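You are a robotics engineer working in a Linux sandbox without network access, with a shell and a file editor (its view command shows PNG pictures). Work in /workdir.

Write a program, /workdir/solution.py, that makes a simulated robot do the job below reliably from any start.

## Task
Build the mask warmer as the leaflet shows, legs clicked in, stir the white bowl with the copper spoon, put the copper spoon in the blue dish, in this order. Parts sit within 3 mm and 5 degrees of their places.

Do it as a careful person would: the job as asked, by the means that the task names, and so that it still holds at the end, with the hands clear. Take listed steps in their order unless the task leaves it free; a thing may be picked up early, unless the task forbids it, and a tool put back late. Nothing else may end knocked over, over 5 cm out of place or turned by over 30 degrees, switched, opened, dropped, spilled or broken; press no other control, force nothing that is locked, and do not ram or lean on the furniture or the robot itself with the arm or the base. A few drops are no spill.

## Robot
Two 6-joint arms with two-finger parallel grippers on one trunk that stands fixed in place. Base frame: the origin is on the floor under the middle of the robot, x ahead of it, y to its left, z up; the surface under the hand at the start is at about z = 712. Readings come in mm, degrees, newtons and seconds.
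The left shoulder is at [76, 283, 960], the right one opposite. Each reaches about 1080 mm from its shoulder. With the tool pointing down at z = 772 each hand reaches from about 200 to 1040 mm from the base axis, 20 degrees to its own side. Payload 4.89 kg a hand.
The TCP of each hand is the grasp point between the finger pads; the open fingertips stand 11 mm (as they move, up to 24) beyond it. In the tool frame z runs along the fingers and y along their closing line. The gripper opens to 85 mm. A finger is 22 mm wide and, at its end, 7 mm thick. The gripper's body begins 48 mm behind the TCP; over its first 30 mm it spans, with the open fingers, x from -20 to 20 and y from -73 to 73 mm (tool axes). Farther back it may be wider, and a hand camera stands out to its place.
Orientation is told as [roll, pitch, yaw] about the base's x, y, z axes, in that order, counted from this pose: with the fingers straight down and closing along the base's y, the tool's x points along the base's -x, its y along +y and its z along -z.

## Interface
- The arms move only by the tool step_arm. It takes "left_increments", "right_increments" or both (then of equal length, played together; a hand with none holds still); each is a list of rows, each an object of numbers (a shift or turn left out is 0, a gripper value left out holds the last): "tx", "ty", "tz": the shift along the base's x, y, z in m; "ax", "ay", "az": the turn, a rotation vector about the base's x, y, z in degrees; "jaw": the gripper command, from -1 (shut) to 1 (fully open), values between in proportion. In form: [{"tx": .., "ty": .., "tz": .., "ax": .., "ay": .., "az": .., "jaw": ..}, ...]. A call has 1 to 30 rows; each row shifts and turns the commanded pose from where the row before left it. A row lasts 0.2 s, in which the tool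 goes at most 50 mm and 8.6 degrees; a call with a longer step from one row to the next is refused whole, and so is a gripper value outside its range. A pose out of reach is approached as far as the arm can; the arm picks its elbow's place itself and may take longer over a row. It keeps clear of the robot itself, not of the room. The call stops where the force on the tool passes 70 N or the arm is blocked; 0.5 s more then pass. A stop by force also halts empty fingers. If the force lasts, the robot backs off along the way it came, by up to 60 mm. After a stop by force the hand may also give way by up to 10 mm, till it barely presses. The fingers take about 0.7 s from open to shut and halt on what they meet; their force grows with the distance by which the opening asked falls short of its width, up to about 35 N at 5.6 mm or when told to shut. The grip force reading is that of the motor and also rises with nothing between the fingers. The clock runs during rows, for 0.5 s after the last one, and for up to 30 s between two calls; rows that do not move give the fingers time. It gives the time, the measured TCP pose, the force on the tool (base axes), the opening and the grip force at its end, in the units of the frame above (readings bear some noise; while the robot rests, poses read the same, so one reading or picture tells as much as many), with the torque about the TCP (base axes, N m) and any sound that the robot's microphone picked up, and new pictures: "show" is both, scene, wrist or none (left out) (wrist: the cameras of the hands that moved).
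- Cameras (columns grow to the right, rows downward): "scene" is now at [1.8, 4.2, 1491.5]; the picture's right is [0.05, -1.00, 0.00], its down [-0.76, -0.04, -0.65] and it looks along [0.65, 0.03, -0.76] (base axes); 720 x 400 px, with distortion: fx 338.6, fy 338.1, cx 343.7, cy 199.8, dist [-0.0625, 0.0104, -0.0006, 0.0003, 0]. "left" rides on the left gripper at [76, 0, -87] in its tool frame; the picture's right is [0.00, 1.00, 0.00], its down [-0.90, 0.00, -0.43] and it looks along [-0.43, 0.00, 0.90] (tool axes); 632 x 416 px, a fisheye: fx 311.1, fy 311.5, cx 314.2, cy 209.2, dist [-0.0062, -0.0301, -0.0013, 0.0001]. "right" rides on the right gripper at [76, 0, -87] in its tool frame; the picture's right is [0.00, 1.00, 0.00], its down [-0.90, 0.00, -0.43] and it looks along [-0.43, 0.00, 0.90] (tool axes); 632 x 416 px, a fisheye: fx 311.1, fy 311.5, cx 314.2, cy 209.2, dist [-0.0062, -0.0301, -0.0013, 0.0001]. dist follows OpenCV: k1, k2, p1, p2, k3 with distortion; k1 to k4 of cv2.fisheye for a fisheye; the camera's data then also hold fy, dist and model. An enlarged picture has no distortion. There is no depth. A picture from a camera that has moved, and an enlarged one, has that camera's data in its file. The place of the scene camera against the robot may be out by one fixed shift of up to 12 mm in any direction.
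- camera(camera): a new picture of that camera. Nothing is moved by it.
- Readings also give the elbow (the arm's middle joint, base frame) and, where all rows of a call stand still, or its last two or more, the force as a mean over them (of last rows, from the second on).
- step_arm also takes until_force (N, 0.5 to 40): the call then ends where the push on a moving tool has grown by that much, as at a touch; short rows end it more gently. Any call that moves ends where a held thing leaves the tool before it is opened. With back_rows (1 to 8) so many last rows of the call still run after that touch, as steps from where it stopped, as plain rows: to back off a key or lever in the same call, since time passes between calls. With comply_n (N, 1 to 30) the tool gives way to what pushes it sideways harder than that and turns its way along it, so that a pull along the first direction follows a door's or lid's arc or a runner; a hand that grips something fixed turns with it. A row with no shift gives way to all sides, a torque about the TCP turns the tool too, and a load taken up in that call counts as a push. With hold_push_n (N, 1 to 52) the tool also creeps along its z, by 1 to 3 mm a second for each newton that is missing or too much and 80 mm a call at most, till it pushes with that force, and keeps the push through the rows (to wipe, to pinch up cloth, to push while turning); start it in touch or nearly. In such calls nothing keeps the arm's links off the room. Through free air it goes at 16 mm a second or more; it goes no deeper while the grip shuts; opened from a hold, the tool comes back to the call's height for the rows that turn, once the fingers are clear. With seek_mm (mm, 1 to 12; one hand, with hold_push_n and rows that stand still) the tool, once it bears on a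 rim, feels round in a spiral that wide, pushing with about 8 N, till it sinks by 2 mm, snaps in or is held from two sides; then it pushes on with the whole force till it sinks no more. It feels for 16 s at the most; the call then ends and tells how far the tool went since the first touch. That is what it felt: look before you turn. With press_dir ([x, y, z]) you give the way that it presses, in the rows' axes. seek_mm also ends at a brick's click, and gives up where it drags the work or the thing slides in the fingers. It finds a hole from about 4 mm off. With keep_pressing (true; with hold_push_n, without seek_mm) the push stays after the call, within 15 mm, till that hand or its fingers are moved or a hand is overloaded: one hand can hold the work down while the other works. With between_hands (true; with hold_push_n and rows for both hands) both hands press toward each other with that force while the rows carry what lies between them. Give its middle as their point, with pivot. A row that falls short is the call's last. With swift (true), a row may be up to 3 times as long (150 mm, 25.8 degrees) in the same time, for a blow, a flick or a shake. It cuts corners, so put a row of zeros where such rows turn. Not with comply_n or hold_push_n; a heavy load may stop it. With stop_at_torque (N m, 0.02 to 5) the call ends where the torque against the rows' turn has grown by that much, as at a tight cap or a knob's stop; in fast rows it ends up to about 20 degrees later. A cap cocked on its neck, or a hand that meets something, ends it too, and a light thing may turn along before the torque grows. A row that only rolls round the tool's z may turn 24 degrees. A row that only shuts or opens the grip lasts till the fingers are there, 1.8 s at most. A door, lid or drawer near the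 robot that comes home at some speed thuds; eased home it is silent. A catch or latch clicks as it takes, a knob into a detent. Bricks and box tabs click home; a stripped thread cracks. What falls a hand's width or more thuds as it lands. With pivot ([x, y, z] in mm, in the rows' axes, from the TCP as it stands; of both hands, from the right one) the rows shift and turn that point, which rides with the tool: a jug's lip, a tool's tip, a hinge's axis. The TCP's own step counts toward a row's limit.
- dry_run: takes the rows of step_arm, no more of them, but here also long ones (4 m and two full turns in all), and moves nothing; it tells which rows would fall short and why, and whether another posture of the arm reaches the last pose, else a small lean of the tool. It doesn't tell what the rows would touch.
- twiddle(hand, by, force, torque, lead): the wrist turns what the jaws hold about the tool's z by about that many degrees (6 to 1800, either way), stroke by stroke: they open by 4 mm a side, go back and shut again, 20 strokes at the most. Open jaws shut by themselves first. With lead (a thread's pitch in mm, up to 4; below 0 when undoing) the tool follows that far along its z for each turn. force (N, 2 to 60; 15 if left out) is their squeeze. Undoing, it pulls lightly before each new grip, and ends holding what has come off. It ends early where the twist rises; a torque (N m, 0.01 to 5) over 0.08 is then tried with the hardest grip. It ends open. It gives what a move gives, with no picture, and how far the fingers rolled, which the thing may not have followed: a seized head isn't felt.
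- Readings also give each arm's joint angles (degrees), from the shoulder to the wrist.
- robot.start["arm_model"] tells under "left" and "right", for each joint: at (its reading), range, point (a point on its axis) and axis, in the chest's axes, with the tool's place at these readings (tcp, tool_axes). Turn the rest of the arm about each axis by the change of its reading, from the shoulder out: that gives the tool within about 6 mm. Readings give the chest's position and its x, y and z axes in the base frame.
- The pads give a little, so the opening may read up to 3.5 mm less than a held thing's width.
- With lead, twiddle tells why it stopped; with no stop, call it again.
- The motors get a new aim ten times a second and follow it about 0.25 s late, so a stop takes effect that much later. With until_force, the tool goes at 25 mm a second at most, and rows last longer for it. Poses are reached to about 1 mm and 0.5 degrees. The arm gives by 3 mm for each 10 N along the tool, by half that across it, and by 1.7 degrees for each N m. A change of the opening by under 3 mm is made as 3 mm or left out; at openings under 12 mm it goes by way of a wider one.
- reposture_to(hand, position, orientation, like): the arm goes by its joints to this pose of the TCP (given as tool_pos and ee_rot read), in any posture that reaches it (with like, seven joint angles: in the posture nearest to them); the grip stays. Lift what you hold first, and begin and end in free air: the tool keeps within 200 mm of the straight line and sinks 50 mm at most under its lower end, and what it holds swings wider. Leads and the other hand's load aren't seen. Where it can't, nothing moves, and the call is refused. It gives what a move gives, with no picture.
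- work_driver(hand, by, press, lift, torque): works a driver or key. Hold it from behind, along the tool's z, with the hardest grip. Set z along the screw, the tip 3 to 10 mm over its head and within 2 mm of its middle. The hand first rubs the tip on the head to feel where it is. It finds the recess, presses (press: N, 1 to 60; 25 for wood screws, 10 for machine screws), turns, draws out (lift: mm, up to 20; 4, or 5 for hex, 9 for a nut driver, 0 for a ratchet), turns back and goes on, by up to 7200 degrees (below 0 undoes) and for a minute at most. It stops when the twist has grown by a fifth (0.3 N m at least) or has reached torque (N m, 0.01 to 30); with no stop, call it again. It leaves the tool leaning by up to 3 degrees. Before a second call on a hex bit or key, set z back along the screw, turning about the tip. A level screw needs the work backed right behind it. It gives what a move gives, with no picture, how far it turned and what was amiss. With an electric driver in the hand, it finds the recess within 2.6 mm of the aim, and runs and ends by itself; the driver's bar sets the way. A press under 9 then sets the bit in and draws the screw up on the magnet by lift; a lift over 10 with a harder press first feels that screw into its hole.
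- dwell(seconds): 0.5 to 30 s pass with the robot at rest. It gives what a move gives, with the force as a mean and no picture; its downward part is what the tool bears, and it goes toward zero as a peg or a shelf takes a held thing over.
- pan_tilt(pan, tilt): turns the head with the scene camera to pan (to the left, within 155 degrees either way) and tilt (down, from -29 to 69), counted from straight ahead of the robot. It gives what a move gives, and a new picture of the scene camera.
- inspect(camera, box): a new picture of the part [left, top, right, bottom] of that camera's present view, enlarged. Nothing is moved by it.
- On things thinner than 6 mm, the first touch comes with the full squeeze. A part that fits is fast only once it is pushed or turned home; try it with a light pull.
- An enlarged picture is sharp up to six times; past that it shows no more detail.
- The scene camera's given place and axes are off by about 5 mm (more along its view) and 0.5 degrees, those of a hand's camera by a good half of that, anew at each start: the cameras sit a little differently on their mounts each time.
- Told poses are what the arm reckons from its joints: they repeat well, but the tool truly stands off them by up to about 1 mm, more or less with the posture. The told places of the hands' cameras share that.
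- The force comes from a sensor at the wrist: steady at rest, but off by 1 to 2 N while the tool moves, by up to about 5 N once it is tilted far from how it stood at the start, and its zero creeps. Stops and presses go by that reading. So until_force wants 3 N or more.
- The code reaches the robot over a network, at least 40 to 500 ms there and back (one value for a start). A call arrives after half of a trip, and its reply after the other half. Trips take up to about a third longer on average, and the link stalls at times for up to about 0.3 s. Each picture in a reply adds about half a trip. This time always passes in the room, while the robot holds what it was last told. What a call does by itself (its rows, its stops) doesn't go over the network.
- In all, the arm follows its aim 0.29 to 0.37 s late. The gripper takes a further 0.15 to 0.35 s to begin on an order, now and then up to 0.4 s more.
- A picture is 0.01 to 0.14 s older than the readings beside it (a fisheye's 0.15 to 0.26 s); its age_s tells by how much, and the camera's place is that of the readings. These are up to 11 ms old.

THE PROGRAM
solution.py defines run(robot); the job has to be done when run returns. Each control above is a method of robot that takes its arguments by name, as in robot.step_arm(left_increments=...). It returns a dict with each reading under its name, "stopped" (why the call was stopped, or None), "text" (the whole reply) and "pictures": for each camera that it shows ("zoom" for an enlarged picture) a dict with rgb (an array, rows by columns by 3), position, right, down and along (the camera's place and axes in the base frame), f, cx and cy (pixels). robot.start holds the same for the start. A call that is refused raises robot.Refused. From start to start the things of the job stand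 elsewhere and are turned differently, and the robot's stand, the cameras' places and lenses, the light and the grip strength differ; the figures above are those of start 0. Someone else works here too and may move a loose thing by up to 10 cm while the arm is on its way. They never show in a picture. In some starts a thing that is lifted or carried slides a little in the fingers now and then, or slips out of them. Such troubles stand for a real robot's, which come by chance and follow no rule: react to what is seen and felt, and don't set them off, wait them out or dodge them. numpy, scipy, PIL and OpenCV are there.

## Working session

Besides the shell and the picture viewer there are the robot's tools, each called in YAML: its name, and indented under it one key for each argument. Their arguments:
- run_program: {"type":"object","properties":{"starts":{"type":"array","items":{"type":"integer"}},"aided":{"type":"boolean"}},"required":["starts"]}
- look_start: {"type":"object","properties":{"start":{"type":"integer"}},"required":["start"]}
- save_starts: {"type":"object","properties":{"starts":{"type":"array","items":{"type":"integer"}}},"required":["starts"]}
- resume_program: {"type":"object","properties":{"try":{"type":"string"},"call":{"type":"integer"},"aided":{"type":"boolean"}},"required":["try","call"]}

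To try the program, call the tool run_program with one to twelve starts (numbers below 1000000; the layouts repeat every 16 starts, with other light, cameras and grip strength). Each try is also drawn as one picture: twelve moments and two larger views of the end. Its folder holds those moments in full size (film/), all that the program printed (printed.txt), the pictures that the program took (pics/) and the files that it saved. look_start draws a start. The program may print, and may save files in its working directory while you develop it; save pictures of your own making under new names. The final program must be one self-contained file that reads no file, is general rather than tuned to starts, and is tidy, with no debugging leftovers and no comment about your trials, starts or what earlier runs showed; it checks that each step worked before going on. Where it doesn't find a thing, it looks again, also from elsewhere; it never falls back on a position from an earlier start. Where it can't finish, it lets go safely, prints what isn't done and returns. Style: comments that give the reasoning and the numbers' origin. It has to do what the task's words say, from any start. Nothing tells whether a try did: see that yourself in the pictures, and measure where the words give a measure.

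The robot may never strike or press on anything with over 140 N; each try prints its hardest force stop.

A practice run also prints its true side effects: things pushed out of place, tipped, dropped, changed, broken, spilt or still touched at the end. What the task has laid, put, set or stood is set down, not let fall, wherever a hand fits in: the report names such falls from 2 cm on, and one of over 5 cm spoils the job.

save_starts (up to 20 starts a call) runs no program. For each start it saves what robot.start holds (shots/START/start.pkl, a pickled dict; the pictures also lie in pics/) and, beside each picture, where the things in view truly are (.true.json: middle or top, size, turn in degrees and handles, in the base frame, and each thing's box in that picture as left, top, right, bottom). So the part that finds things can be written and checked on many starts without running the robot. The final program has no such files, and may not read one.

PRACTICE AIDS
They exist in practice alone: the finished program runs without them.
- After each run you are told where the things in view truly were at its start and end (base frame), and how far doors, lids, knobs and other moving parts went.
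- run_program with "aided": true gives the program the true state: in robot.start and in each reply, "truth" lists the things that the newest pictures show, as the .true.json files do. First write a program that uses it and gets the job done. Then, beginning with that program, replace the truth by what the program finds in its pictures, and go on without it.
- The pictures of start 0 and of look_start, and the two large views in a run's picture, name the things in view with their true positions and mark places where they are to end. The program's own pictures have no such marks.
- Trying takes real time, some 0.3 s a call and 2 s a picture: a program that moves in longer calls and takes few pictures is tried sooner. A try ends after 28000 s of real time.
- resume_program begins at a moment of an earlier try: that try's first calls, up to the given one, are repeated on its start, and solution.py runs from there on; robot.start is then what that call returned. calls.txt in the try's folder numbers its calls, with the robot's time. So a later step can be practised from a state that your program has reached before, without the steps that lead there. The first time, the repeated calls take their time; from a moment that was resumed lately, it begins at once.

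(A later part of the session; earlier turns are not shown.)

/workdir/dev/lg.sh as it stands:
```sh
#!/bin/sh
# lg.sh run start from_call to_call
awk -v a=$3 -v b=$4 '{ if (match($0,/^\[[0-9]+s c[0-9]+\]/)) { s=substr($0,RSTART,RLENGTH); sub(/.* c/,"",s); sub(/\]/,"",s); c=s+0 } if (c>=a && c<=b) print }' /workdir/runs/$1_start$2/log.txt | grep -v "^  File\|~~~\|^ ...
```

run_program:
  starts: [41,42,43,44,45,46,47,49,50,51,52,54]

```text
start 41: the program ran to its end; ended at 517 s after 260 calls; force stops 0; side effects: none; picture: runs/038_start41/film.png
truly, at the start (base frame, mm): red candle cup middle [364.0, -101.0, 727.0], turned 2.0 degrees; beeswax candle middle [446.0, -68.0, 732.0], turned -54.0 degrees; warming plate middle [820.0, 42.0, 721.0], turned -74.0 degrees; white bowl middle [545.0, -258.0, 744.0], turned 34.0 degrees; brass leg middle [759.0, 237.0, 765.0], turned -36.0 degrees; brass leg middle [729.0, 196.0, 765.0], turned -36.0 degrees; brass leg middle [699.0, 156.0, 765.0], turned -36.0 degrees; brass leg middle [670.0, 116.0, 765.0], turned -36.0 degrees; copper spoon middle [515.0, 52.0, 720.0], turned 64.0 degrees; blue dish top [324.0, -249.0, 715.0], turned -38.0 degrees; second window handle middle [661.0, -723.0, 1077.0], turned to 0.0 degrees (shut 0.0, open 90.0); leaflet middle [867.0, -258.0, 845.0], turned -132.0 degrees; leg block middle [714.0, 176.0, 722.0], turned -126.0 degrees
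truly, at the end (base frame, mm): red candle cup middle [624.0, -75.0, 734.0], turned 18.0 degrees; beeswax candle middle [624.0, -75.0, 743.0], turned -39.0 degrees; warming plate middle [624.0, -76.0, 807.0], turned -45.0 degrees; white bowl middle [624.0, -76.0, 835.0], turned 50.0 degrees; brass leg middle [551.0, -75.0, 766.0], turned -60.0 degrees; brass leg middle [624.0, -1.0, 766.0], turned -62.0 degrees; brass leg middle [625.0, -148.0, 766.0], turned -45.0 degrees; copper spoon middle [322.0, -248.0, 724.0], turned 142.0 degrees; blue dish top [324.0, -249.0, 715.0], turned -38.0 degrees; second window handle middle [661.0, -723.0, 1077.0], turned to 0.0 degrees (shut 0.0, open 90.0); pink gift box left front ear middle [266.0, -606.0, 713.0], turned to -0.0 degrees (shut 90.0, open 0.0)
truly, parts that move: second window handle turns from 0 (shut) to 90 (open) degrees: 0 at the start, 0 to 0 on the way, 0 at the end; pink gift box left front ear turns from 90 (shut) to 0 (open) degrees: -0 at the start, -0 to -0 on the way, -0 at the end; pink gift box inner wall turns from 90 (shut) to 0 (open) degrees: 0 at the start, 0 to 0 on the way, 0 at the end; pink gift box wall top turns from 90 (shut) to 0 (open) degrees: -0 at the start, -0 to -0 on the way, -0 at the end
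cpu 39 [] | The job is done.

start 42: the program ran to its end; ended at 639 s after 272 calls; force stops 0; side effects: none; picture: runs/038_start42/film.png
truly, at the start (base frame, mm): red candle cup middle [508.0, -147.0, 727.0], turned -2.0 degrees; beeswax candle middle [447.0, -202.0, 732.0], turned 143.0 degrees; warming plate middle [829.0, 2.0, 721.0], turned 165.0 degrees; white bowl middle [581.0, -288.0, 744.0], turned 46.0 degrees; brass leg middle [795.0, 226.0, 765.0], turned -31.0 degrees; brass leg middle [770.0, 183.0, 765.0], turned -31.0 degrees; brass leg middle [744.0, 140.0, 765.0], turned -31.0 degrees; brass leg middle [718.0, 98.0, 765.0], turned -31.0 degrees; copper spoon middle [589.0, -28.0, 720.0], turned 41.0 degrees; blue dish top [435.0, -330.0, 715.0], turned -41.0 degrees; leaflet middle [831.0, -346.0, 845.0], turned -128.0 degrees; warmer base middle [697.0, -145.0, 722.0], turned -135.0 degrees; blue dish middle [435.0, -330.0, 719.0], turned -41.0 degrees; leg block middle [757.0, 162.0, 722.0], turned -121.0 degrees
truly, at the end (base frame, mm): red candle cup middle [694.0, -145.0, 734.0], turned 15.0 degrees; beeswax candle middle [694.0, -144.0, 743.0], turned 156.0 degrees; warming plate middle [694.0, -144.0, 807.0], turned 135.0 degrees; white bowl middle [694.0, -144.0, 835.0], turned 62.0 degrees; brass leg middle [621.0, -145.0, 766.0], turned -58.0 degrees; brass leg middle [695.0, -71.0, 766.0], turned -45.0 degrees; brass leg middle [695.0, -218.0, 766.0], turned -45.0 degrees; copper spoon middle [433.0, -329.0, 724.0], turned -43.0 degrees; blue dish top [435.0, -330.0, 715.0], turned -41.0 degrees; pink gift box left front ear middle [337.0, -677.0, 713.0], turned to -0.0 degrees (shut 90.0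, open 0.0); pink gift box wall top middle [277.0, -581.0, 713.0], turned to -0.0 degrees (shut 90.0, open 0.0); pink gift box inner wall middle [296.0, -561.0, 713.0], turned to 0.0 degrees (shut 90.0, open 0.0); pink gift box front wall middle [257.0, -600.0, 713.0], turned to -0.0 degrees (shut 90.0, open 0.0); second window handle middle [732.0, -793.0, 1077.0], turned to 0.0 degrees (shut 0.0, open 90.0)
truly, parts that move: pink gift box left front ear turns from 90 (shut) to 0 (open) degrees: -0 at the start, -0 to -0 on the way, -0 at the end; pink gift box wall top turns from 90 (shut) to 0 (open) degrees: -0 at the start, -0 to -0 on the way, -0 at the end; pink gift box inner wall turns from 90 (shut) to 0 (open) degrees: 0 at the start, 0 to 0 on the way, 0 at the end; pink gift box front wall turns from 90 (shut) to 0 (open) degrees: -0 at the start, -0 to -0 on the way, -0 at the end; second window handle turns from 0 (shut) to 90 (open) degrees: 0 at the start, 0 to 0 on the way, 0 at the end
cpu 38 ['[126s c52] the candle is no longer there'] | The job is done.

start 43: the program ran to its end; ended at 557 s after 259 calls; force stops 0; side effects: none; picture: runs/038_start43/film.png
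truly, at the start (base frame, mm): red candle cup middle [701.0, 137.0, 727.0], turned 115.0 degrees; beeswax candle middle [605.0, -158.0, 732.0], turned 97.0 degrees; warming plate middle [1019.0, 161.0, 721.0], turned -64.0 degrees; white bowl middle [717.0, -220.0, 744.0], turned -47.0 degrees; brass leg middle [881.0, 272.0, 765.0], turned -52.0 degrees; brass leg middle [841.0, 242.0, 765.0], turned -52.0 degrees; brass leg middle [802.0, 211.0, 765.0], turned -52.0 degrees; brass leg middle [762.0, 181.0, 765.0], turned -52.0 degrees; copper spoon middle [572.0, -8.0, 720.0], turned -143.0 degrees; blue dish top [488.0, -209.0, 715.0], turned -43.0 degrees; blue dish middle [488.0, -209.0, 719.0], turned -43.0 degrees; warmer base middle [768.0, -4.0, 722.0], turned -135.0 degrees; wrapped shea bar middle [446.0, -333.0, 722.0], turned -127.0 degrees; flat oil bottle middle [512.0, -389.0, 721.0], turned -55.0 degrees; honey tin middle [383.0, -276.0, 722.0], turned -135.0 degrees
truly, at the end (base frame, mm): red candle cup middle [767.0, -4.0, 734.0], turned 115.0 degrees; beeswax candle middle [768.0, -5.0, 743.0], turned 112.0 degrees; warming plate middle [766.0, -3.0, 807.0], turned -135.0 degrees; white bowl middle [765.0, -3.0, 835.0], turned -62.0 degrees; brass leg middle [693.0, -4.0, 766.0], turned -76.0 degrees; brass leg middle [766.0, 70.0, 766.0], turned -61.0 degrees; brass leg middle [766.0, -77.0, 766.0], turned -76.0 degrees; brass leg middle [840.0, -4.0, 766.0], turned -65.0 degrees; copper spoon middle [489.0, -210.0, 724.0], turned 136.0 degrees; blue dish top [488.0, -209.0, 715.0], turned -43.0 degrees; pink gift box left side middle [338.0, -605.0, 713.0], turned to 0.0 degrees (shut 90.0, open 0.0); pink gift box left back ear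 middle [271.0, -672.0, 713.0], turned to 0.0 degrees (shut 90.0, open 0.0)
truly, parts that move: pink gift box left side turns from 90 (shut) to 0 (open) degrees: 0 at the start, 0 to 0 on the way, 0 at the end; pink gift box left back ear turns from 90 (shut) to 0 (open) degrees: 0 at the start, 0 to 0 on the way, 0 at the end; pink gift box inner wall turns from 90 (shut) to 0 (open) degrees: 0 at the start, 0 to 0 on the way, 0 at the end; pink gift box wall top turns from 90 (shut) to 0 (open) degrees: -0 at the start, -0 to -0 on the way, -0 at the end
cpu 41 [] | The job is done.

start 44: the program ran to its end; ended at 432 s after 220 calls; force stops 12, the hardest at 93 N; side effects: warm base tipped; warm base is still touched; warm leg2 is still touched; picture: runs/038_start44/film.png
truly, at the start (base frame, mm): red candle cup middle [538.0, 78.0, 727.0], turned 156.0 degrees; beeswax candle middle [586.0, -28.0, 732.0], turned -114.0 degrees; warming plate middle [965.0, 187.0, 721.0], turned -45.0 degrees; white bowl middle [684.0, -110.0, 744.0], turned 173.0 degrees; brass leg middle [912.0, 399.0, 765.0], turned -27.0 degrees; brass leg middle [889.0, 354.0, 765.0], turned -27.0 degrees; brass leg middle [866.0, 310.0, 765.0], turned -27.0 degrees; brass leg middle [843.0, 266.0, 765.0], turned -27.0 degrees; copper spoon middle [668.0, 203.0, 720.0], turned -110.0 degrees; blue dish top [486.0, -116.0, 715.0], turned -47.0 degrees; blue dish middle [486.0, -116.0, 719.0], turned -47.0 degrees; wrapped shea bar middle [446.0, -262.0, 722.0], turned -127.0 degrees; flat oil bottle middle [512.0, -318.0, 721.0], turned -55.0 degrees; honey tin middle [383.0, -206.0, 722.0], turned -135.0 degrees; leg block middle [878.0, 332.0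, 722.0], turned -117.0 degrees
truly, at the end (base frame, mm): red candle cup middle [652.0, 76.0, 741.0], turned 0.0 degrees; beeswax candle middle [653.0, 75.0, 732.0], turned -103.0 degrees; warming plate middle [965.0, 187.0, 721.0], turned -45.0 degrees; white bowl middle [684.0, -110.0, 744.0], turned 173.0 degrees; brass leg middle [840.0, 142.0, 828.0], turned -90.0 degrees; brass leg middle [802.0, 0.0, 827.0], turned -97.0 degrees; brass leg middle [838.0, 66.0, 899.0], turned -82.0 degrees; brass leg middle [960.0, 63.0, 719.0], turned -161.0 degrees; copper spoon middle [668.0, 203.0, 720.0], turned -110.0 degrees; blue dish top [486.0, -116.0, 715.0], turned -47.0 degrees; warmer base middle [862.0, 60.0, 817.0], turned -119.0 degrees; leaflet middle [966.0, -155.0, 845.0], turned -128.0 degrees; leg block middle [878.0, 332.0, 722.0], turned -117.0 degrees; blue dish middle [486.0, -116.0, 719.0], turned -47.0 degrees; white spray top middle [1143.0, 385.0, 776.0], turned -45.0 degrees; pink gift box left back ear middle [271.0, -601.0, 713.0], turned to 0.0 degrees (shut 90.0, open 0.0)
truly, parts that move: pink gift box left back ear turns from 90 (shut) to 0 (open) degrees: 0 at the start, 0 to 0 on the way, 0 at the end; pink gift box left side turns from 90 (shut) to 0 (open) degrees: 0 at the start, 0 to 0 on the way, 0 at the end; pink gift box inner wall turns from 90 (shut) to 0 (open) degrees: 0 at the start, 0 to 0 on the way, 0 at the end
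cpu 20 ['[164s c79] stopped in row 13 (left hand): the held thing left the tool; the', '[325s c164] the leg is not in the fingers as it was taken', '[336s c168] the arm fell short of its aim', '[346s c173] stopped in row 3 (left hand): the force on the tool passed its ', '[354s c177] stopped in row 3 (left hand): the force on the tool passed its ', '[363s c182] stopped in row 3 (left hand): the force on the tool passed its ', '[370s c186] stopped in row 6 (left hand): the force on the tool passed its '] | Not done: click in leg 4; lay the plate on the legs; set the bowl in the ring; stir the bowl; lay th

start 45: the program ran to its end; ended at 852 s after 410 calls; force stops 0; side effects: none; picture: runs/038_start45/film.png
truly, at the start (base frame, mm): red candle cup middle [586.0, -27.0, 727.0], turned -84.0 degrees; beeswax candle middle [579.0, -226.0, 732.0], turned -135.0 degrees; warming plate middle [957.0, 68.0, 721.0], turned -103.0 degrees; white bowl middle [702.0, -263.0, 744.0], turned -30.0 degrees; brass leg middle [871.0, 288.0, 765.0], turned -25.0 degrees; brass leg middle [850.0, 243.0, 765.0], turned -25.0 degrees; brass leg middle [828.0, 198.0, 765.0], turned -25.0 degrees; brass leg middle [807.0, 153.0, 765.0], turned -25.0 degrees; copper spoon middle [684.0, 79.0, 720.0], turned 176.0 degrees; blue dish top [495.0, -288.0, 715.0], turned -51.0 degrees; blue dish middle [495.0, -288.0, 719.0], turned -51.0 degrees; wrapped shea bar middle [446.0, -404.0, 722.0], turned -127.0 degrees; flat oil bottle middle [512.0, -460.0, 721.0], turned -55.0 degrees; honey tin middle [383.0, -347.0, 722.0], turned -135.0 degrees; leg block middle [839.0, 220.0, 722.0], turned -115.0 degrees; pink gift box inner wall middle [366.0, -491.0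, 713.0], turned to 0.0 degrees (shut 90.0, open 0.0)
truly, at the end (base frame, mm): red candle cup middle [766.0, -74.0, 734.0], turned -84.0 degrees; beeswax candle middle [766.0, -75.0, 743.0], turned -111.0 degrees; warming plate middle [767.0, -74.0, 807.0], turned -135.0 degrees; white bowl middle [766.0, -73.0, 835.0], turned -60.0 degrees; brass leg middle [693.0, -74.0, 766.0], turned -58.0 degrees; brass leg middle [766.0, 0.0, 766.0], turned -31.0 degrees; brass leg middle [766.0, -147.0, 766.0], turned -46.0 degrees; copper spoon middle [496.0, -293.0, 724.0], turned -53.0 degrees; blue dish top [495.0, -288.0, 715.0], turned -52.0 degrees; pink gift box left side middle [339.0, -675.0, 713.0], turned to 0.0 degrees (shut 90.0, open 0.0); pink gift box middle [260.0, -597.0, 713.0], turned 135.0 degrees; pink gift box left front ear middle [407.0, -606.0, 713.0], turned to -0.0 degrees (shut 90.0, open 0.0); pink gift box front wall middle [328.0, -529.0, 713.0], turned to -0.0 degrees (shut 90.0, open 0.0)
truly, parts that move: pink gift box inner wall turns from 90 (shut) to 0 (open) degrees: 0 at the start, 0 to 0 on the way, 0 at the end; pink gift box left side turns from 90 (shut) to 0 (open) degrees: 0 at the start, 0 to 0 on the way, 0 at the end; pink gift box left front ear turns from 90 (shut) to 0 (open) degrees: -0 at the start, -0 to -0 on the way, -0 at the end; pink gift box front wall turns from 90 (shut) to 0 (open) degrees: -0 at the start, -0 to -0 on the way, -0 at the end; pink gift box wall top turns from 90 (shut) to 0 (open) degrees: -0 at the start, -0 to -0 on the way, -0 at the end
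cpu 60 ['[414s c215] there is no room to handle the spoon', '[464s c232] the fingers did not shut on the spoon', '[510s c250] the fingers did not shut on the spoon', '[550s c266] the spoon is not between the fingers', '[697s c314] the spoon does not sit in its place', '[710s c323] the spoon is no longer there', '[752s c349] the spoon does not sit in its place'] | Not done: lay the spoon in the dish; check that the warmer still stands.

start 46: the program ran to its end; ended at 555 s after 273 calls; force stops 0; side effects: none; picture: runs/038_start46/film.png
truly, at the start (base frame, mm): red candle cup middle [606.0, 62.0, 727.0], turned 113.0 degrees; beeswax candle middle [457.0, -58.0, 732.0], turned 109.0 degrees; warming plate middle [994.0, 86.0, 721.0], turned 139.0 degrees; white bowl middle [657.0, -145.0, 744.0], turned -30.0 degrees; brass leg middle [894.0, 324.0, 765.0], turned -22.0 degrees; brass leg middle [875.0, 278.0, 765.0], turned -22.0 degrees; brass leg middle [857.0, 231.0, 765.0], turned -22.0 degrees; brass leg middle [838.0, 185.0, 765.0], turned -22.0 degrees; copper spoon middle [704.0, 61.0, 720.0], turned 46.0 degrees; blue dish top [553.0, -244.0, 715.0], turned -41.0 degrees; leg block middle [866.0, 254.0, 722.0], turned -112.0 degrees; blue dish middle [553.0, -244.0, 719.0], turned -41.0 degrees; honey tin middle [418.0, -312.0, 722.0], turned -135.0 degrees; wrapped shea bar middle [482.0, -368.0, 722.0], turned -127.0 degrees; flat oil bottle middle [547.0, -424.0, 721.0], turned -55.0 degrees
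truly, at the end (base frame, mm): red candle cup middle [801.0, -39.0, 734.0], turned 99.0 degrees; beeswax candle middle [802.0, -40.0, 743.0], turned 124.0 degrees; warming plate middle [802.0, -40.0, 807.0], turned 135.0 degrees; white bowl middle [801.0, -40.0, 835.0], turned -31.0 degrees; brass leg middle [728.0, -39.0, 766.0], turned -60.0 degrees; brass leg middle [802.0, 34.0, 766.0], turned -31.0 degrees; brass leg middle [801.0, -113.0, 766.0], turned -45.0 degrees; brass leg middle [875.0, -40.0, 766.0], turned -31.0 degrees; copper spoon middle [553.0, -243.0, 724.0], turned -41.0 degrees; blue dish top [553.0, -244.0, 715.0], turned -41.0 degrees; pink gift box left side middle [374.0, -640.0, 713.0], turned to 0.0 degrees (shut 90.0, open 0.0); pink gift box middle [295.0, -562.0, 713.0], turned 135.0 degrees; pink gift box left back ear middle [306.0, -707.0, 713.0], turned to 0.0 degrees (shut 90.0, open 0.0); pink gift box back wall middle [228.0, -629.0, 713.0], turned to -0.0 degrees (shut 90.0, open 0.0)
truly, parts that move: pink gift box left side turns from 90 (shut) to 0 (open) degrees: 0 at the start, 0 to 0 on the way, 0 at the end; pink gift box left back ear turns from 90 (shut) to 0 (open) degrees: 0 at the start, 0 to 0 on the way, 0 at the end; pink gift box back wall turns from 90 (shut) to 0 (open) degrees: -0 at the start, -0 to -0 on the way, -0 at the end; pink gift box right front ear turns from 90 (shut) to 0 (open) degrees: -0 at the start, -0 to -0 on the way, -0 at the end; pink gift box inner wall turns from 90 (shut) to 0 (open) degrees: 0 at the start, 0 to 0 on the way, 0 at the end; pink gift box wall top turns from 90 (shut) to 0 (open) degrees: -0 at the start, -0 to -0 on the way, -0 at the end
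cpu 37 ['[72s c32] stopped in row 10 (left hand): the held thing left the tool; the '] | The job is done.

start 47: the program ran to its end; ended at 610 s after 257 calls; force stops 0; side effects: none; picture: runs/038_start47/film.png
truly, at the start (base frame, mm): red candle cup middle [489.0, 11.0, 727.0], turned -105.0 degrees; beeswax candle middle [463.0, -77.0, 732.0], turned 138.0 degrees; warming plate middle [902.0, 135.0, 721.0], turned -153.0 degrees; white bowl middle [596.0, -160.0, 744.0], turned -44.0 degrees; brass leg middle [839.0, 287.0, 765.0], turned -38.0 degrees; brass leg middle [808.0, 248.0, 765.0], turned -38.0 degrees; brass leg middle [778.0, 208.0, 765.0], turned -38.0 degrees; brass leg middle [747.0, 169.0, 765.0], turned -38.0 degrees; copper spoon middle [597.0, 103.0, 720.0], turned -132.0 degrees; blue dish top [421.0, -206.0, 715.0], turned -54.0 degrees; leaflet middle [877.0, -259.0, 845.0], turned -128.0 degrees; leg block middle [793.0, 228.0, 722.0], turned -128.0 degrees; second window handle middle [732.0, -652.0, 1077.0], turned to 0.0 degrees (shut 0.0, open 90.0); blue dish middle [421.0, -206.0, 719.0], turned -54.0 degrees; flat oil bottle middle [441.0, -389.0, 721.0], turned -55.0 degrees; purple nozzle middle [994.0, 378.0, 736.0], turned -45.0 degrees
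truly, at the end (base frame, mm): red candle cup middle [694.0, -4.0, 734.0], turned -106.0 degrees; beeswax candle middle [694.0, -4.0, 743.0], turned 153.0 degrees; warming plate middle [694.0, -5.0, 807.0], turned -135.0 degrees; white bowl middle [694.0, -5.0, 835.0], turned -28.0 degrees; brass leg middle [621.0, -4.0, 766.0], turned -76.0 degrees; brass leg middle [694.0, 70.0, 766.0], turned -60.0 degrees; brass leg middle [695.0, -77.0, 766.0], turned -59.0 degrees; brass leg middle [768.0, -3.0, 766.0], turned -44.0 degrees; copper spoon middle [420.0, -206.0, 724.0], turned 126.0 degrees; blue dish top [421.0, -206.0, 715.0], turned -54.0 degrees; second window handle middle [732.0, -652.0, 1077.0], turned to 0.0 degrees (shut 0.0, open 90.0); pink gift box left side middle [268.0, -604.0, 713.0], turned to 0.0 degrees (shut 90.0, open 0.0); pink gift box left front ear middle [337.0, -535.0, 713.0], turned to -0.0 degrees (shut 90.0, open 0.0)
truly, parts that move: second window handle turns from 0 (shut) to 90 (open) degrees: 0 at the start, 0 to 0 on the way, 0 at the end; pink gift box left side turns from 90 (shut) to 0 (open) degrees: 0 at the start, 0 to 0 on the way, 0 at the end; pink gift box left front ear turns from 90 (shut) to 0 (open) degrees: -0 at the start, -0 to -0 on the way, -0 at the end; pink gift box inner wall turns from 90 (shut) to 0 (open) degrees: 0 at the start, 0 to 0 on the way, 0 at the end; pink gift box wall top turns from 90 (shut) to 0 (open) degrees: -0 at the start, -0 to -0 on the way, -0 at the end
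cpu 37 [] | The job is done.

start 49: the program ran to its end; ended at 614 s after 274 calls; force stops 0; side effects: none; picture: runs/038_start49/film.png
truly, at the start (base frame, mm): red candle cup middle [525.0, 36.0, 727.0], turned 102.0 degrees; beeswax candle middle [658.0, 188.0, 732.0], turned -63.0 degrees; warming plate middle [999.0, 140.0, 721.0], turned 133.0 degrees; white bowl middle [614.0, -35.0, 744.0], turned -48.0 degrees; brass leg middle [920.0, 400.0, 765.0], turned -47.0 degrees; brass leg middle [883.0, 366.0, 765.0], turned -47.0 degrees; brass leg middle [847.0, 331.0, 765.0], turned -47.0 degrees; brass leg middle [810.0, 297.0, 765.0], turned -47.0 degrees; copper spoon middle [737.0, 166.0, 720.0], turned 45.0 degrees; blue dish top [555.0, -188.0, 715.0], turned -41.0 degrees; blue dish middle [555.0, -188.0, 719.0], turned -41.0 degrees; honey tin middle [418.0, -241.0, 722.0], turned -135.0 degrees; wrapped shea bar middle [482.0, -298.0, 722.0], turned -127.0 degrees; flat oil bottle middle [547.0, -354.0, 721.0], turned -55.0 degrees; leg block middle [865.0, 348.0, 722.0], turned -137.0 degrees; pink gift box inner wall middle [402.0, -385.0, 713.0], turned to 0.0 degrees (shut 90.0, open 0.0)
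truly, at the end (base frame, mm): red candle cup middle [800.0, 32.0, 734.0], turned 116.0 degrees; beeswax candle middle [801.0, 31.0, 743.0], turned -63.0 degrees; warming plate middle [801.0, 32.0, 807.0], turned 136.0 degrees; white bowl middle [801.0, 33.0, 835.0], turned -48.0 degrees; brass leg middle [727.0, 32.0, 766.0], turned -75.0 degrees; brass leg middle [801.0, 105.0, 766.0], turned -61.0 degrees; brass leg middle [800.0, -42.0, 766.0], turned -76.0 degrees; brass leg middle [874.0, 32.0, 766.0], turned -61.0 degrees; copper spoon middle [556.0, -191.0, 724.0], turned -42.0 degrees; blue dish top [555.0, -188.0, 715.0], turned -41.0 degrees; pink gift box left back ear middle [306.0, -636.0, 713.0], turned to 0.0 degrees (shut 90.0, open 0.0); pink gift box left side middle [374.0, -569.0, 713.0], turned to 0.0 degrees (shut 90.0, open 0.0)
truly, parts that move: pink gift box inner wall turns from 90 (shut) to 0 (open) degrees: 0 at the start, 0 to 0 on the way, 0 at the end; pink gift box left back ear turns from 90 (shut) to 0 (open) degrees: 0 at the start, 0 to 0 on the way, 0 at the end; pink gift box left side turns from 90 (shut) to 0 (open) degrees: 0 at the start, 0 to 0 on the way, 0 at the end; pink gift box wall top turns from 90 (shut) to 0 (open) degrees: -0 at the start, -0 to -0 on the way, -0 at the end
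cpu 45 ['[438s c216] there is no room to handle the spoon'] | The job is done.

start 50: the program ran to its end; ended at 652 s after 274 calls; force stops 0; side effects: none; picture: runs/038_start50/film.png
truly, at the start (base frame, mm): red candle cup middle [446.0, -98.0, 727.0], turned 139.0 degrees; beeswax candle middle [385.0, -167.0, 732.0], turned -36.0 degrees; warming plate middle [898.0, 80.0, 721.0], turned 164.0 degrees; white bowl middle [536.0, -250.0, 744.0], turned -60.0 degrees; brass leg middle [775.0, 164.0, 765.0], turned -61.0 degrees; brass leg middle [731.0, 141.0, 765.0], turned -61.0 degrees; brass leg middle [687.0, 117.0, 765.0], turned -61.0 degrees; brass leg middle [643.0, 93.0, 765.0], turned -61.0 degrees; copper spoon middle [533.0, 0.0, 720.0], turned 87.0 degrees; blue dish top [372.0, -305.0, 715.0], turned -40.0 degrees; leaflet middle [767.0, -386.0, 845.0], turned -142.0 degrees; blue dish middle [372.0, -305.0, 719.0], turned -40.0 degrees; flat oil bottle middle [406.0, -495.0, 721.0], turned -55.0 degrees; wrapped shea bar middle [340.0, -439.0, 722.0], turned -127.0 degrees; warmer base middle [662.0, -110.0, 722.0], turned -135.0 degrees; honey tin middle [277.0, -382.0, 722.0], turned -135.0 degrees
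truly, at the end (base frame, mm): red candle cup middle [660.0, -107.0, 734.0], turned 154.0 degrees; beeswax candle middle [661.0, -107.0, 743.0], turned -21.0 degrees; warming plate middle [660.0, -108.0, 807.0], turned 136.0 degrees; white bowl middle [660.0, -109.0, 835.0], turned -44.0 degrees; brass leg middle [586.0, -108.0, 766.0], turned -75.0 degrees; brass leg middle [659.0, -33.0, 766.0], turned -76.0 degrees; brass leg middle [661.0, -180.0, 766.0], turned -76.0 degrees; brass leg middle [733.0, -106.0, 766.0], turned -77.0 degrees; copper spoon middle [533.0, 0.0, 720.0], turned 87.0 degrees; blue dish top [372.0, -305.0, 715.0], turned -40.0 degrees; second window handle middle [697.0, -758.0, 1077.0], turned to 0.0 degrees (shut 0.0, open 90.0); pink gift box left front ear middle [301.0, -641.0, 713.0], turned to -0.0 degrees (shut 90.0, open 0.0)
truly, parts that move: second window handle turns from 0 (shut) to 90 (open) degrees: 0 at the start, 0 to 0 on the way, 0 at the end; pink gift box left front ear turns from 90 (shut) to 0 (open) degrees: -0 at the start, -0 to -0 on the way, -0 at the end; pink gift box inner wall turns from 90 (shut) to 0 (open) degrees: 0 at the start, 0 to 0 on the way, 0 at the end; pink gift box wall top turns from 90 (shut) to 0 (open) degrees: -0 at the start, -0 to -0 on the way, -0 at the end
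cpu 58 ['[485s c219] there is no room to handle the spoon', '[522s c231] the spoon is no longer there', '[542s c238] there is no room to handle the spoon', '[542s c238] there is no room behind the spoon', '[562s c245] there is no room to handle the spoon', '[562s c245] there is no room behind the spoon', '[583s c252] there is no room to handle the spoon'] | Not done: stir the bowl; lay the spoon in the dish; check that the warmer still stands.

start 51: the program ran to its end; ended at 562 s after 257 calls; force stops 0; side effects: none; picture: runs/038_start51/film.png
truly, at the start (base frame, mm): red candle cup middle [593.0, -42.0, 727.0], turned 33.0 degrees; beeswax candle middle [599.0, 67.0, 732.0], turned -105.0 degrees; warming plate middle [967.0, 118.0, 721.0], turned 62.0 degrees; white bowl middle [664.0, -142.0, 744.0], turned 40.0 degrees; brass leg middle [892.0, 292.0, 765.0], turned -46.0 degrees; brass leg middle [856.0, 258.0, 765.0], turned -46.0 degrees; brass leg middle [820.0, 223.0, 765.0], turned -46.0 degrees; brass leg middle [784.0, 189.0, 765.0], turned -46.0 degrees; copper spoon middle [715.0, 69.0, 720.0], turned 37.0 degrees; blue dish top [539.0, -254.0, 715.0], turned -34.0 degrees; blue dish middle [539.0, -254.0, 719.0], turned -34.0 degrees; flat oil bottle middle [548.0, -424.0, 721.0], turned -55.0 degrees; wrapped shea bar middle [482.0, -368.0, 722.0], turned -127.0 degrees; leaflet middle [991.0, -285.0, 845.0], turned -131.0 degrees; warmer base middle [803.0, -39.0, 722.0], turned -135.0 degrees; honey tin middle [418.0, -312.0, 722.0], turned -135.0 degrees
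truly, at the end (base frame, mm): red candle cup middle [801.0, -39.0, 734.0], turned 33.0 degrees; beeswax candle middle [802.0, -40.0, 743.0], turned -120.0 degrees; warming plate middle [801.0, -39.0, 807.0], turned 45.0 degrees; white bowl middle [800.0, -39.0, 835.0], turned 39.0 degrees; brass leg middle [727.0, -38.0, 766.0], turned -76.0 degrees; brass leg middle [801.0, 35.0, 766.0], turned -61.0 degrees; brass leg middle [801.0, -112.0, 766.0], turned -79.0 degrees; brass leg middle [875.0, -39.0, 766.0], turned -62.0 degrees; copper spoon middle [542.0, -254.0, 724.0], turned -33.0 degrees; blue dish top [539.0, -254.0, 715.0], turned -34.0 degrees; pink gift box left side middle [374.0, -640.0, 713.0], turned to 0.0 degrees (shut 90.0, open 0.0); pink gift box middle [296.0, -562.0, 713.0], turned 135.0 degrees; pink gift box left back ear middle [306.0, -707.0, 713.0], turned to 0.0 degrees (shut 90.0, open 0.0); pink gift box back wall middle [228.0, -629.0, 713.0], turned to -0.0 degrees (shut 90.0, open 0.0)
truly, parts that move: pink gift box left side turns from 90 (shut) to 0 (open) degrees: 0 at the start, 0 to 0 on the way, 0 at the end; pink gift box left back ear turns from 90 (shut) to 0 (open) degrees: 0 at the start, 0 to 0 on the way, 0 at the end; pink gift box back wall turns from 90 (shut) to 0 (open) degrees: -0 at the start, -0 to -0 on the way, -0 at the end; pink gift box inner wall turns from 90 (shut) to 0 (open) degrees: 0 at the start, 0 to 0 on the way, 0 at the end; pink gift box wall top turns from 90 (shut) to 0 (open) degrees: -0 at the start, -0 to -0 on the way, -0 at the end
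cpu 35 [] | The job is done.

start 52: the program ran to its end; ended at 678 s after 330 calls; force stops 0; side effects: none; picture: runs/038_start52/film.png
truly, at the start (base frame, mm): red candle cup middle [501.0, -40.0, 727.0], turned -76.0 degrees; beeswax candle middle [463.0, 25.0, 732.0], turned 66.0 degrees; warming plate middle [920.0, 146.0, 721.0], turned -4.0 degrees; white bowl middle [621.0, -111.0, 744.0], turned 25.0 degrees; brass leg middle [885.0, 370.0, 765.0], turned -57.0 degrees; brass leg middle [843.0, 343.0, 765.0], turned -57.0 degrees; brass leg middle [801.0, 316.0, 765.0], turned -57.0 degrees; brass leg middle [759.0, 289.0, 765.0], turned -57.0 degrees; copper spoon middle [611.0, 160.0, 720.0], turned -120.0 degrees; blue dish top [490.0, -185.0, 715.0], turned -42.0 degrees; blue dish middle [490.0, -185.0, 719.0], turned -42.0 degrees; wrapped shea bar middle [411.0, -298.0, 722.0], turned -127.0 degrees; honey tin middle [347.0, -241.0, 722.0], turned -135.0 degrees; flat oil bottle middle [477.0, -354.0, 721.0], turned -55.0 degrees; warmer base middle [733.0, 31.0, 722.0], turned -135.0 degrees; leg block middle [822.0, 329.0, 722.0], turned -147.0 degrees
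truly, at the end (base frame, mm): red candle cup middle [731.0, 34.0, 734.0], turned -63.0 degrees; beeswax candle middle [731.0, 34.0, 743.0], turned 82.0 degrees; warming plate middle [730.0, 33.0, 807.0], turned -44.0 degrees; white bowl middle [730.0, 32.0, 835.0], turned 42.0 degrees; brass leg middle [658.0, 32.0, 766.0], turned -74.0 degrees; brass leg middle [730.0, 107.0, 766.0], turned -74.0 degrees; brass leg middle [732.0, -40.0, 766.0], turned -89.0 degrees; brass leg middle [805.0, 35.0, 766.0], turned -73.0 degrees; copper spoon middle [487.0, -186.0, 724.0], turned 137.0 degrees; blue dish top [490.0, -185.0, 715.0], turned -42.0 degrees; pink gift box left side middle [303.0, -569.0, 713.0], turned to 0.0 degrees (shut 90.0, open 0.0); second window handle middle [767.0, -617.0, 1077.0], turned to 0.0 degrees (shut 0.0, open 90.0); pink gift box left back ear middle [235.0, -636.0, 713.0], turned to 0.0 degrees (shut 90.0, open 0.0)
truly, parts that move: pink gift box left side turns from 90 (shut) to 0 (open) degrees: 0 at the start, 0 to 0 on the way, 0 at the end; second window handle turns from 0 (shut) to 90 (open) degrees: 0 at the start, 0 to 0 on the way, 0 at the end; pink gift box left back ear turns from 90 (shut) to 0 (open) degrees: 0 at the start, 0 to 0 on the way, 0 at the end; pink gift box inner wall turns from 90 (shut) to 0 (open) degrees: 0 at the start, 0 to 0 on the way, 0 at the end; pink gift box wall top turns from 90 (shut) to 0 (open) degrees: -0 at the start, -0 to -0 on the way, -0 at the end
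cpu 47 ['[544s c258] the spoon does not sit in its place', '[599s c285] the spoon did not go into its place', '[603s c287] there is no room to handle the spoon'] | The job is done.

start 54: the program ran to its end; ended at 730 s after 306 calls; force stops 0; side effects: none; picture: runs/038_start54/film.png
truly, at the start (base frame, mm): red candle cup middle [394.0, -53.0, 727.0], turned -57.0 degrees; beeswax candle middle [433.0, 25.0, 732.0], turned 4.0 degrees; warming plate middle [803.0, 92.0, 721.0], turned -146.0 degrees; white bowl middle [547.0, -179.0, 744.0], turned 115.0 degrees; brass leg middle [767.0, 299.0, 765.0], turned -31.0 degrees; brass leg middle [741.0, 256.0, 765.0], turned -31.0 degrees; brass leg middle [715.0, 213.0, 765.0], turned -31.0 degrees; brass leg middle [690.0, 170.0, 765.0], turned -31.0 degrees; copper spoon middle [578.0, 76.0, 720.0], turned 41.0 degrees; blue dish top [367.0, -253.0, 715.0], turned -43.0 degrees; leg block middle [728.0, 234.0, 722.0], turned -121.0 degrees; leaflet middle [783.0, -269.0, 845.0], turned -129.0 degrees; blue dish middle [367.0, -253.0, 719.0], turned -43.0 degrees; warmer base middle [662.0, -40.0, 722.0], turned -135.0 degrees; wrapped shea bar middle [340.0, -368.0, 722.0], turned -127.0 degrees; flat oil bottle middle [406.0, -424.0, 721.0], turned -55.0 degrees
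truly, at the end (base frame, mm): red candle cup middle [659.0, -37.0, 734.0], turned -46.0 degrees; beeswax candle middle [660.0, -38.0, 743.0], turned 3.0 degrees; warming plate middle [660.0, -37.0, 807.0], turned -136.0 degrees; white bowl middle [660.0, -35.0, 835.0], turned 129.0 degrees; brass leg middle [586.0, -37.0, 766.0], turned -61.0 degrees; brass leg middle [661.0, 36.0, 766.0], turned -38.0 degrees; brass leg middle [659.0, -111.0, 766.0], turned -59.0 degrees; brass leg middle [733.0, -38.0, 766.0], turned -55.0 degrees; copper spoon middle [365.0, -252.0, 724.0], turned 137.0 degrees; blue dish top [366.0, -253.0, 715.0], turned -43.0 degrees; second window handle middle [696.0, -688.0, 1077.0], turned to 0.0 degrees (shut 0.0, open 90.0); pink gift box left front ear middle [301.0, -571.0, 713.0], turned to -0.0 degrees (shut 90.0, open 0.0); pink gift box left side middle [232.0, -640.0, 713.0], turned to 0.0 degrees (shut 90.0, open 0.0)
truly, parts that move: second window handle turns from 0 (shut) to 90 (open) degrees: 0 at the start, 0 to 0 on the way, 0 at the end; pink gift box left front ear turns from 90 (shut) to 0 (open) degrees: -0 at the start, -0 to -0 on the way, -0 at the end; pink gift box left side turns from 90 (shut) to 0 (open) degrees: 0 at the start, 0 to 0 on the way, 0 at the end; pink gift box inner wall turns from 90 (shut) to 0 (open) degrees: 0 at the start, 0 to 0 on the way, 0 at the end; pink gift box wall top turns from 90 (shut) to 0 (open) degrees: -0 at the start, -0 to -0 on the way, -0 at the end
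cpu 47 ['[71s c26] the cup is no longer there', '[233s c97] the leg did not click', '[665s c276] the spoon does not sit in its place'] | The job is done.
```

```bash
cd /workdir/dev; ./lg.sh 038 45 205 410 170 | grep -v "spot blue\|spot dish\|confirm dish" | cut -c1-170 | head -120
```

```text
[401s c209] #60 check_seated bowl ok (767.3,-72.8,803.5 y-29.4 t0.3) d=[-0. 0. 0.] r=[ 0. 0. -0.] ag=0.83/257 col=0.67
[414s c215] #62 spot spoon ok (683.7,78.4,712.0 y175.9 t0.0) d=[-0.5 -0.5 0. ] r=[ 0. 0. -0.7] ag=0.86/132 col=0.78
[414s c215] TROUBLE there is no room to handle the spoon
[428s c218] lower (False, ([ 0.6, -0.4, 0.4]), [-0.5, 0.5, 0.4], '')
[431s c219] lower (False, ([ 0.6, -0.3, -0.1]), [-0.4, 0.0, -0.5], '')
[438s c222] #63 spot spoon ok (682.6,126.6,712.0 y174.4 t0.0) d=[-0. -1. 0.] r=[ 0. 0. -0.4] ag=0.80/132 col=0.82
[438s c222] plan ('spoon', 'pick', ([ -15., 750., -169.]), 'lean', 26, 'place', ([-45., 569., -5.]))
[454s c226] #64 confirm spoon ok (682.9,128.3,712.0 y173.4 t0.0) d=[0.3 1.7 0. ] r=[ 0. 0. -1.1] ag=0.66/120 col=0.65
[458s c228] lower (False, ([ 0.3, -0.4, -0. ]), [1.7, -0.3, 1.2], '')
[460s c229] lower (True, ([ 0.3, -0. , 3.9]), [1.3, -0.6, 2.2], '')
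[460s c230] #65 confirm spoon ok (682.9,128.5,712.0 y172.9 t0.0) d=[-0. 0.1 0. ] r=[ 0. 0. -0.5] ag=0.65/115 col=0.55
[462s c231] [739.9, 118.5, 741.4] w 2.4 g 30.8 F [1.4, 0.3, 3.4] []
[464s c232] TROUBLE the fingers did not shut on the spoon
Trouble (stir the bowl): the fingers did not shut on the spoon
[486s c240] #67 spot spoon ok (681.6,118.3,712.0 y-169.2 t0.0) d=[ 0.1 -0.2 0. ] r=[0. 0. 1.] ag=0.73/132 col=0.80
[486s c240] plan ('spoon', 'pick', ([ -10., 719., -161.]), 'lean', 24, 'place', ([-49., 574., -3.]))
[500s c244] #68 confirm spoon ok (680.8,119.5,712.0 y-170.3 t0.0) d=[-0.9 1.2 0. ] r=[ 0. 0. -1.1] ag=0.73/132 col=0.51
[504s c246] lower (False, ([0.2, 0.2, 0.3]), [1.7, -0.9, 1.3], '')
[506s c247] lower (True, ([0. , 0.3, 3.4]), [1.7, -0.6, 1.8], '')
[506s c248] #69 confirm spoon ok (679.3,119.6,712.0 y-171.1 t0.0) d=[-1.5 0. 0. ] r=[ 0. 0. -0.7] ag=0.74/109 col=0.73
[508s c249] [737.4, 129.5, 738.2] w 2.0 g 31.1 F [1.0, -0.5, 0.8] []
[510s c250] TROUBLE the fingers did not shut on the spoon
Trouble (stir the bowl): the fingers did not shut on the spoon
[530s c258] #71 spot spoon ok (677.5,122.9,712.0 y-174.0 t0.0) d=[-0.4 0.5 0. ] r=[ 0. 0. -0.] ag=0.91/132 col=0.86
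[530s c258] plan ('spoon', 'pick', ([ -11., 720., -165.]), 'lean', 24, 'place', ([-49., 574., -3.]))
[544s c262] #72 confirm spoon ok (677.8,122.1,712.0 y-173.0 t0.0) d=[ 0.4 -0.8 0. ] r=[0. 0. 1.] ag=0.53/132 col=0.80
[548s c264] lower (False, ([ 0.3, -0.3, 0.4]), [1.7, -0.9, 0.4], '')
[550s c265] lower (True, ([ 0.3, -0.4, 3.8]), [1.4, -0.6, 1.0], '')
[550s c266] #73 confirm spoon NO (680.1,122.1,712.0 y-172.0 t0.0) d=[2.3 0. 0. ] r=[0. 0. 1.] ag=0.47/112 col=0.64
[550s c266] TROUBLE the spoon is not between the fingers
Trouble (stir the bowl): the spoon is not between the fingers
[571s c274] #75 spot spoon ok (678.1,123.2,712.0 y-174.4 t0.0) d=[ 0.2 -0.3 0. ] r=[ 0. 0. -0.5] ag=0.80/132 col=0.86
[571s c274] plan ('spoon', 'pick', ([ -11., 721., -165.]), 'lean', 24, 'place', ([-49., 574., -3.]))
[585s c278] #76 confirm spoon ok (678.1,122.4,712.0 y-173.3 t0.0) d=[-0. -0.8 0. ] r=[0. 0. 1.2] ag=0.52/132 col=0.88
[589s c280] lower (False, ([-0.3, 0.3, -0.5]), [2.0, -0.2, 0.8], '')
[591s c281] lower (True, ([-0.6, -0.8, 3.8]), [1.5, -0.1, 1.6], '')
[591s c282] #77 confirm spoon ok (679.8,122.0,712.0 y-172.1 t0.0) d=[ 1.7 -0.4 0. ] r=[0. 0. 1.1] ag=0.54/113 col=0.64
[593s c283] [734.5, 128.5, 738.8] w 12.0 g 37.0 F [2.0, -0.1, 1.2] []
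[595s c285] #78 check_load spoon ok (680.0,122.6,740.6 y-172.0 t2.6) d=[-0. 0.1 -0. ] r=[0.9 0.1 0. ] ag=0.57/95 col=0.73
 in hand spoon [ 0.2 0.4 -1.2] [ 2.1 0.9 -1.1] w 12.0
[606s c288] #79 confirm bowl ok (767.4,-72.3,803.0 y-29.4 t0.0) d=[0.1 0.5 0. ] r=[0. 0. 0.] ag=0.69/257 col=0.86
[606s c289] #80 check_load spoon ok (766.5,-150.4,966.0 y-27.0 t21.8) d=[ 0. 0.1 -0.1] r=[ 0.6 -0.3 -0.2] ag=0.61/96 col=0.43
 in hand spoon [-0.4 0.1 2.4] [-0.2 1.8 2.8] w 12.0
[606s c290] plan ('spoon', 'pick', ([-31., 788., 5.]), 'lean', 5, 'place', ([-12., 725., 85.]))
[620s c292] lower (False, ([ 0.2, 0.2, -0.5]), [-1.9, -0.2, -2.4], '(763.1,-89.8,898.6 y75.5 t82.2)')
[676s c302] #81 confirm bowl ok (767.4,-72.2,803.0 y-29.4 t0.0) d=[-0. 0.2 0. ] r=[0. 0. 0.] ag=0.68/257 col=0.96
[676s c303] #82 check_load spoon ok (766.5,-150.7,966.2 y-27.0 t22.1) d=[-0.1 -0. 0.1] r=[-0.2 0.1 0.1] ag=0.67/96 col=0.42
 in hand spoon [-0.4 -0.5 -0.1] [ 2.6 -0.1 -0.8] w 12.0
 specks [0.272, 0.0]
[676s c304] plan ('spoon', 'pick', ([-31., 788., 5.]), 'lean', 5, 'place', ([-50., 573., -2.]))
[684s c307] #84 check_load spoon ok (496.3,-289.1,738.0 y-51.8 t2.0) d=[0.1 0.1 0. ] r=[ 0.5 -0.5 0.1] ag=0.55/96 col=0.06
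 in hand spoon [0.3 0.4 0.1] [-2. 0.3 0.6] w 12.0
[686s c308] line_up [-0.3 0.1 17.8]
[688s c309] lower (True, ([0.3, 0. , 7.2]), [-0.8, -0.1, 0.3], '(496.8,-288.6,719.7 y-51.5 t0.2)')
[697s c314] #85 check_seated spoon ok (499.3,-290.1,720.8 y-50.3 t22.3) d=[ 0.6 -0.3 0.8] r=[ 0.1 -1.5 -0.4] ag=0.92/91 col=0.00
[697s c314] TROUBLE the spoon does not sit in its place
Trouble (lay the spoon in the dish): the spoon does not sit in its place
[705s c320] #87 confirm spoon ok (496.1,-287.3,715.5 y-50.0 t0.0) d=[0.2 1.8 0. ] r=[0. 0. 1.6] ag=0.71/132 col=0.16
[705s c320] plan ('spoon', 'pick', ([-49., 574., -1.]), 'lean', 24, 'place', ([-49., 574., -3.]))
[710s c323] #88 confirm spoon NO (496.2,-287.8,715.5 y-50.2 t0.0) d=[ 0.1 -0.5 0. ] r=[ 0. 0. -0.1] ag=0.45/132 col=0.02
[710s c323] TROUBLE the spoon is no longer there
Trouble (lay the spoon in the dish): the spoon is no longer there
[718s c329] #90 confirm spoon ok (496.6,-287.4,715.5 y-49.9 t0.0) d=[ 0.2 -0.1 0. ] r=[0. 0. 0.1] ag=0.60/132 col=0.16
[718s c329] plan ('spoon', 'pick', ([-49., 574., -1.]), 'lean', 24, 'place', ([-49., 574., -3.]))
[724s c332] #91 confirm spoon ok (496.4,-287.9,715.5 y-49.8 t0.0) d=[-0.2 -0.6 0. ] r=[0. 0. 0.1] ag=0.52/132 col=0.00
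[728s c334] lower (False, ([-0.5, -0.2, 0.3]), [-1.4, 0.4, 0.0], '')
[730s c335] lower (True, ([-0.5, -0.3, 4.1]), [-1.3, 0.1, 0.4], '')
[730s c336] #92 confirm spoon ok (496.2,-288.3,715.5 y-50.4 t0.0) d=[-0.2 -0.3 0. ] r=[ 0. 0. -0.6] ag=0.54/112 col=0.00
[732s c337] [458.7, -244.3, 742.6] w 12.4 g 37.0 F [-1.1, 0.0, 0.7] []
[735s c339] #93 check_load spoon ok (496.2,-287.9,746.7 y-49.0 t2.6) d=[ 0. 0. -0.] r=[-0.1 0.1 -0.1] ag=0.64/98 col=0.02
 in hand spoon [0.4 0.5 1.8] [-1.7 2.2 -0.7] w 12.4
[735s c339] plan ('spoon', 'pick', ([-49., 573., -1.]), 'lean', 24, 'place', ([-48., 566., -4.]))
[738s c342] #95 check_load spoon ok (497.1,-288.5,737.4 y-51.6 t2.1) d=[ 0.1 0.1 -0.1] r=[ 0.5 -0.6 -0. ] ag=0.55/98 col=0.08
 in hand spoon [ 0.6 0.5 -0.5] [-1.8 0.2 1. ] w 12.4
[740s c343] line_up [-0.3 0.1 17.2]
[743s c344] lower (True, ([-0.2, -0.1, 6.9]), [-1.1, 0.5, 1.1], '(496.6,-288.9,719.4 y-51.1 t0.2)')
[752s c349] #96 check_seated spoon ok (500.0,-293.6,719.0 y-52.1 t19.6) d=[-0.3 -0.2 0.9] r=[-1.8 0.7 0.3] ag=0.90/92 col=0.00
[752s c349] TROUBLE the spoon does not sit in its place
Trouble (lay the spoon in the dish): the spoon does not sit in its place
[759s c355] #98 confirm spoon ok (495.5,-288.9,715.5 y-51.9 t0.0) d=[-0.6 0.2 0. ] r=[ 0. 0. -0.1] ag=0.70/132 col=0.16
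[759s c355] plan ('spoon', 'pick', ([-49., 574., -3.]), 'lean', 24, 'place', ([-49., 574., -3.]))
[764s c358] #99 confirm spoon NO (495.9,-289.9,715.5 y-51.9 t0.0) d=[ 0.4 -1. 0. ] r=[ 0. 0. -0.] ag=0.46/132 col=0.00
[764s c358] TROUBLE the spoon is no longer there
Trouble (lay the spoon in the dish): the spoon is no longer there
[772s c364] #101 confirm spoon ok (495.4,-288.8,715.5 y-51.9 t0.0) d=[-0. -0.1 0. ] r=[ 0. 0. -0.4] ag=0.54/132 col=0.16
[772s c364] plan ('spoon', 'pick', ([-49., 574., -3.]), 'lean', 24, 'place', ([-49., 574., -3.]))
[778s c367] #102 confirm spoon NO (495.1,-289.3,715.5 y-51.7 t0.0) d=[-0.3 -0.5 0. ] r=[0. 0. 0.3] ag=0.48/132 col=0.02
[778s c367] TROUBLE the spoon is no longer there
Trouble (lay the spoon in the dish): the spoon is no longer there
[786s c373] #104 confirm spoon ok (495.4,-288.9,715.5 y-51.9 t0.0) d=[-0.1 0.2 0. ] r=[0. 0. 0.2] ag=0.66/132 col=0.16
[786s c373] plan ('spoon', 'pick', ([-49., 574., -3.]), 'lean', 24, 'place', ([-49., 574., -3.]))
[792s c376] #105 confirm spoon ok (495.5,-289.5,715.5 y-52.1 t0.0) d=[ 0.2 -0.6 0. ] r=[ 0. 0. -0.2] ag=0.51/132 col=0.00
[796s c378] lower (False, ([-0.3, -0. , 0.9]), [-1.5, 0.3, 0.1], '')
[798s c379] lower (True, ([-0.3, 0.2, 4.1]), [-1.0, 0.1, 0.7], '')
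[798s c380] #106 confirm spoon ok (495.2,-289.9,715.5 y-52.4 t0.0) d=[-0.3 -0.4 0. ] r=[ 0. 0. -0.3] ag=0.57/112 col=0.02
[800s c381] [459.9, -243.9, 742.5] w 12.4 g 36.5 F [-1.0, 0.8, 1.1] []
[802s c383] #107 check_load spoon ok (496.5,-288.3,747.8 y-51.2 t3.8) d=[0. 0.1 0. ] r=[ 0.2 -0.1 0. ] ag=0.67/96 col=0.10
 in hand spoon [1.2 1.3 2.4] [-2.6 2.8 -0. ] w 12.4
[802s c383] plan ('spoon', 'pick', ([-49., 573., -3.]), 'lean', 24, 'place', ([-48., 564., -3.]))
[805s c386] #109 check_load spoon ok (496.4,-289.6,737.2 y-51.5 t0.8) d=[ 0. -0. -0.1] r=[-0.1 -0.1 0.1] ag=0.61/97 col=0.06
 in hand spoon [-0.1 -0.1 -0.4] [-0.3 -0.4 -0. ] w 12.4
[808s c387] line_up [ 0. 0.2 17.1]
[810s c388] lower (True, ([-0.2, -0.1, 7.3]), [-1.0, -0.5, 0.8], '(495.4,-290.8,719.9 y-52.8 t0.2)')
[819s c393] #110 check_seated spoon ok (497.5,-294.7,719.8 y-53.1 t21.3) d=[-0.6 -0.2 1.4] r=[-1.7 2.1 0.7] ag=0.90/91 col=0.00
[819s c393] TROUBLE the spoon does not sit in its place
Trouble (lay the spoon in the dish): the spoon does not sit in its place
[826s c399] #113 confirm spoon NO (521.5,-322.6,715.5 y-51.6 t0.0) d=[-0.7 -0.9 0. ] r=[ 0. 0. -0.] ag=0.33/132 col=0.14
[829s c401] #114 spot spoon ok (504.6,-304.3,715.5 y-53.5 t0.0) d=[-0. -0.2 0. ] r=[0. 0. 0.3] ag=0.58/132 col=0.10
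[829s c401] plan ('spoon', 'pick', ([-48., 591., -5.]), 'lean', 24, 'place', ([-49., 616., -3.]))
[836s c404] #115 confirm spoon ok (505.4,-305.9,715.5 y-53.7 t0.0) d=[ 0.7 -1.6 0. ] r=[ 0. 0. -0.2] ag=0.57/132 col=0.00
[840s c406] lower (False, ([0.9, 0. , 1.1]), [-1.5, 0.1, 0.3], '')
[842s c407] lower (True, ([-0.2, 0.1, 4.1]), [-2.0, -0.2, 1.6], '')
[842s c408] #116 confirm spoon NO (505.8,-306.3,715.5 y-53.9 t0.0) d=[ 0.5 -0.4 0. ] r=[ 0. 0. -0.2] ag=0.38/112 col=0.37
[842s c408] TROUBLE the spoon is not between the fingers
Trouble (lay the spoon in the dish): the spoon is not between the fingers
Not done: lay the spoon in the dish; check that the warmer still stands.
```

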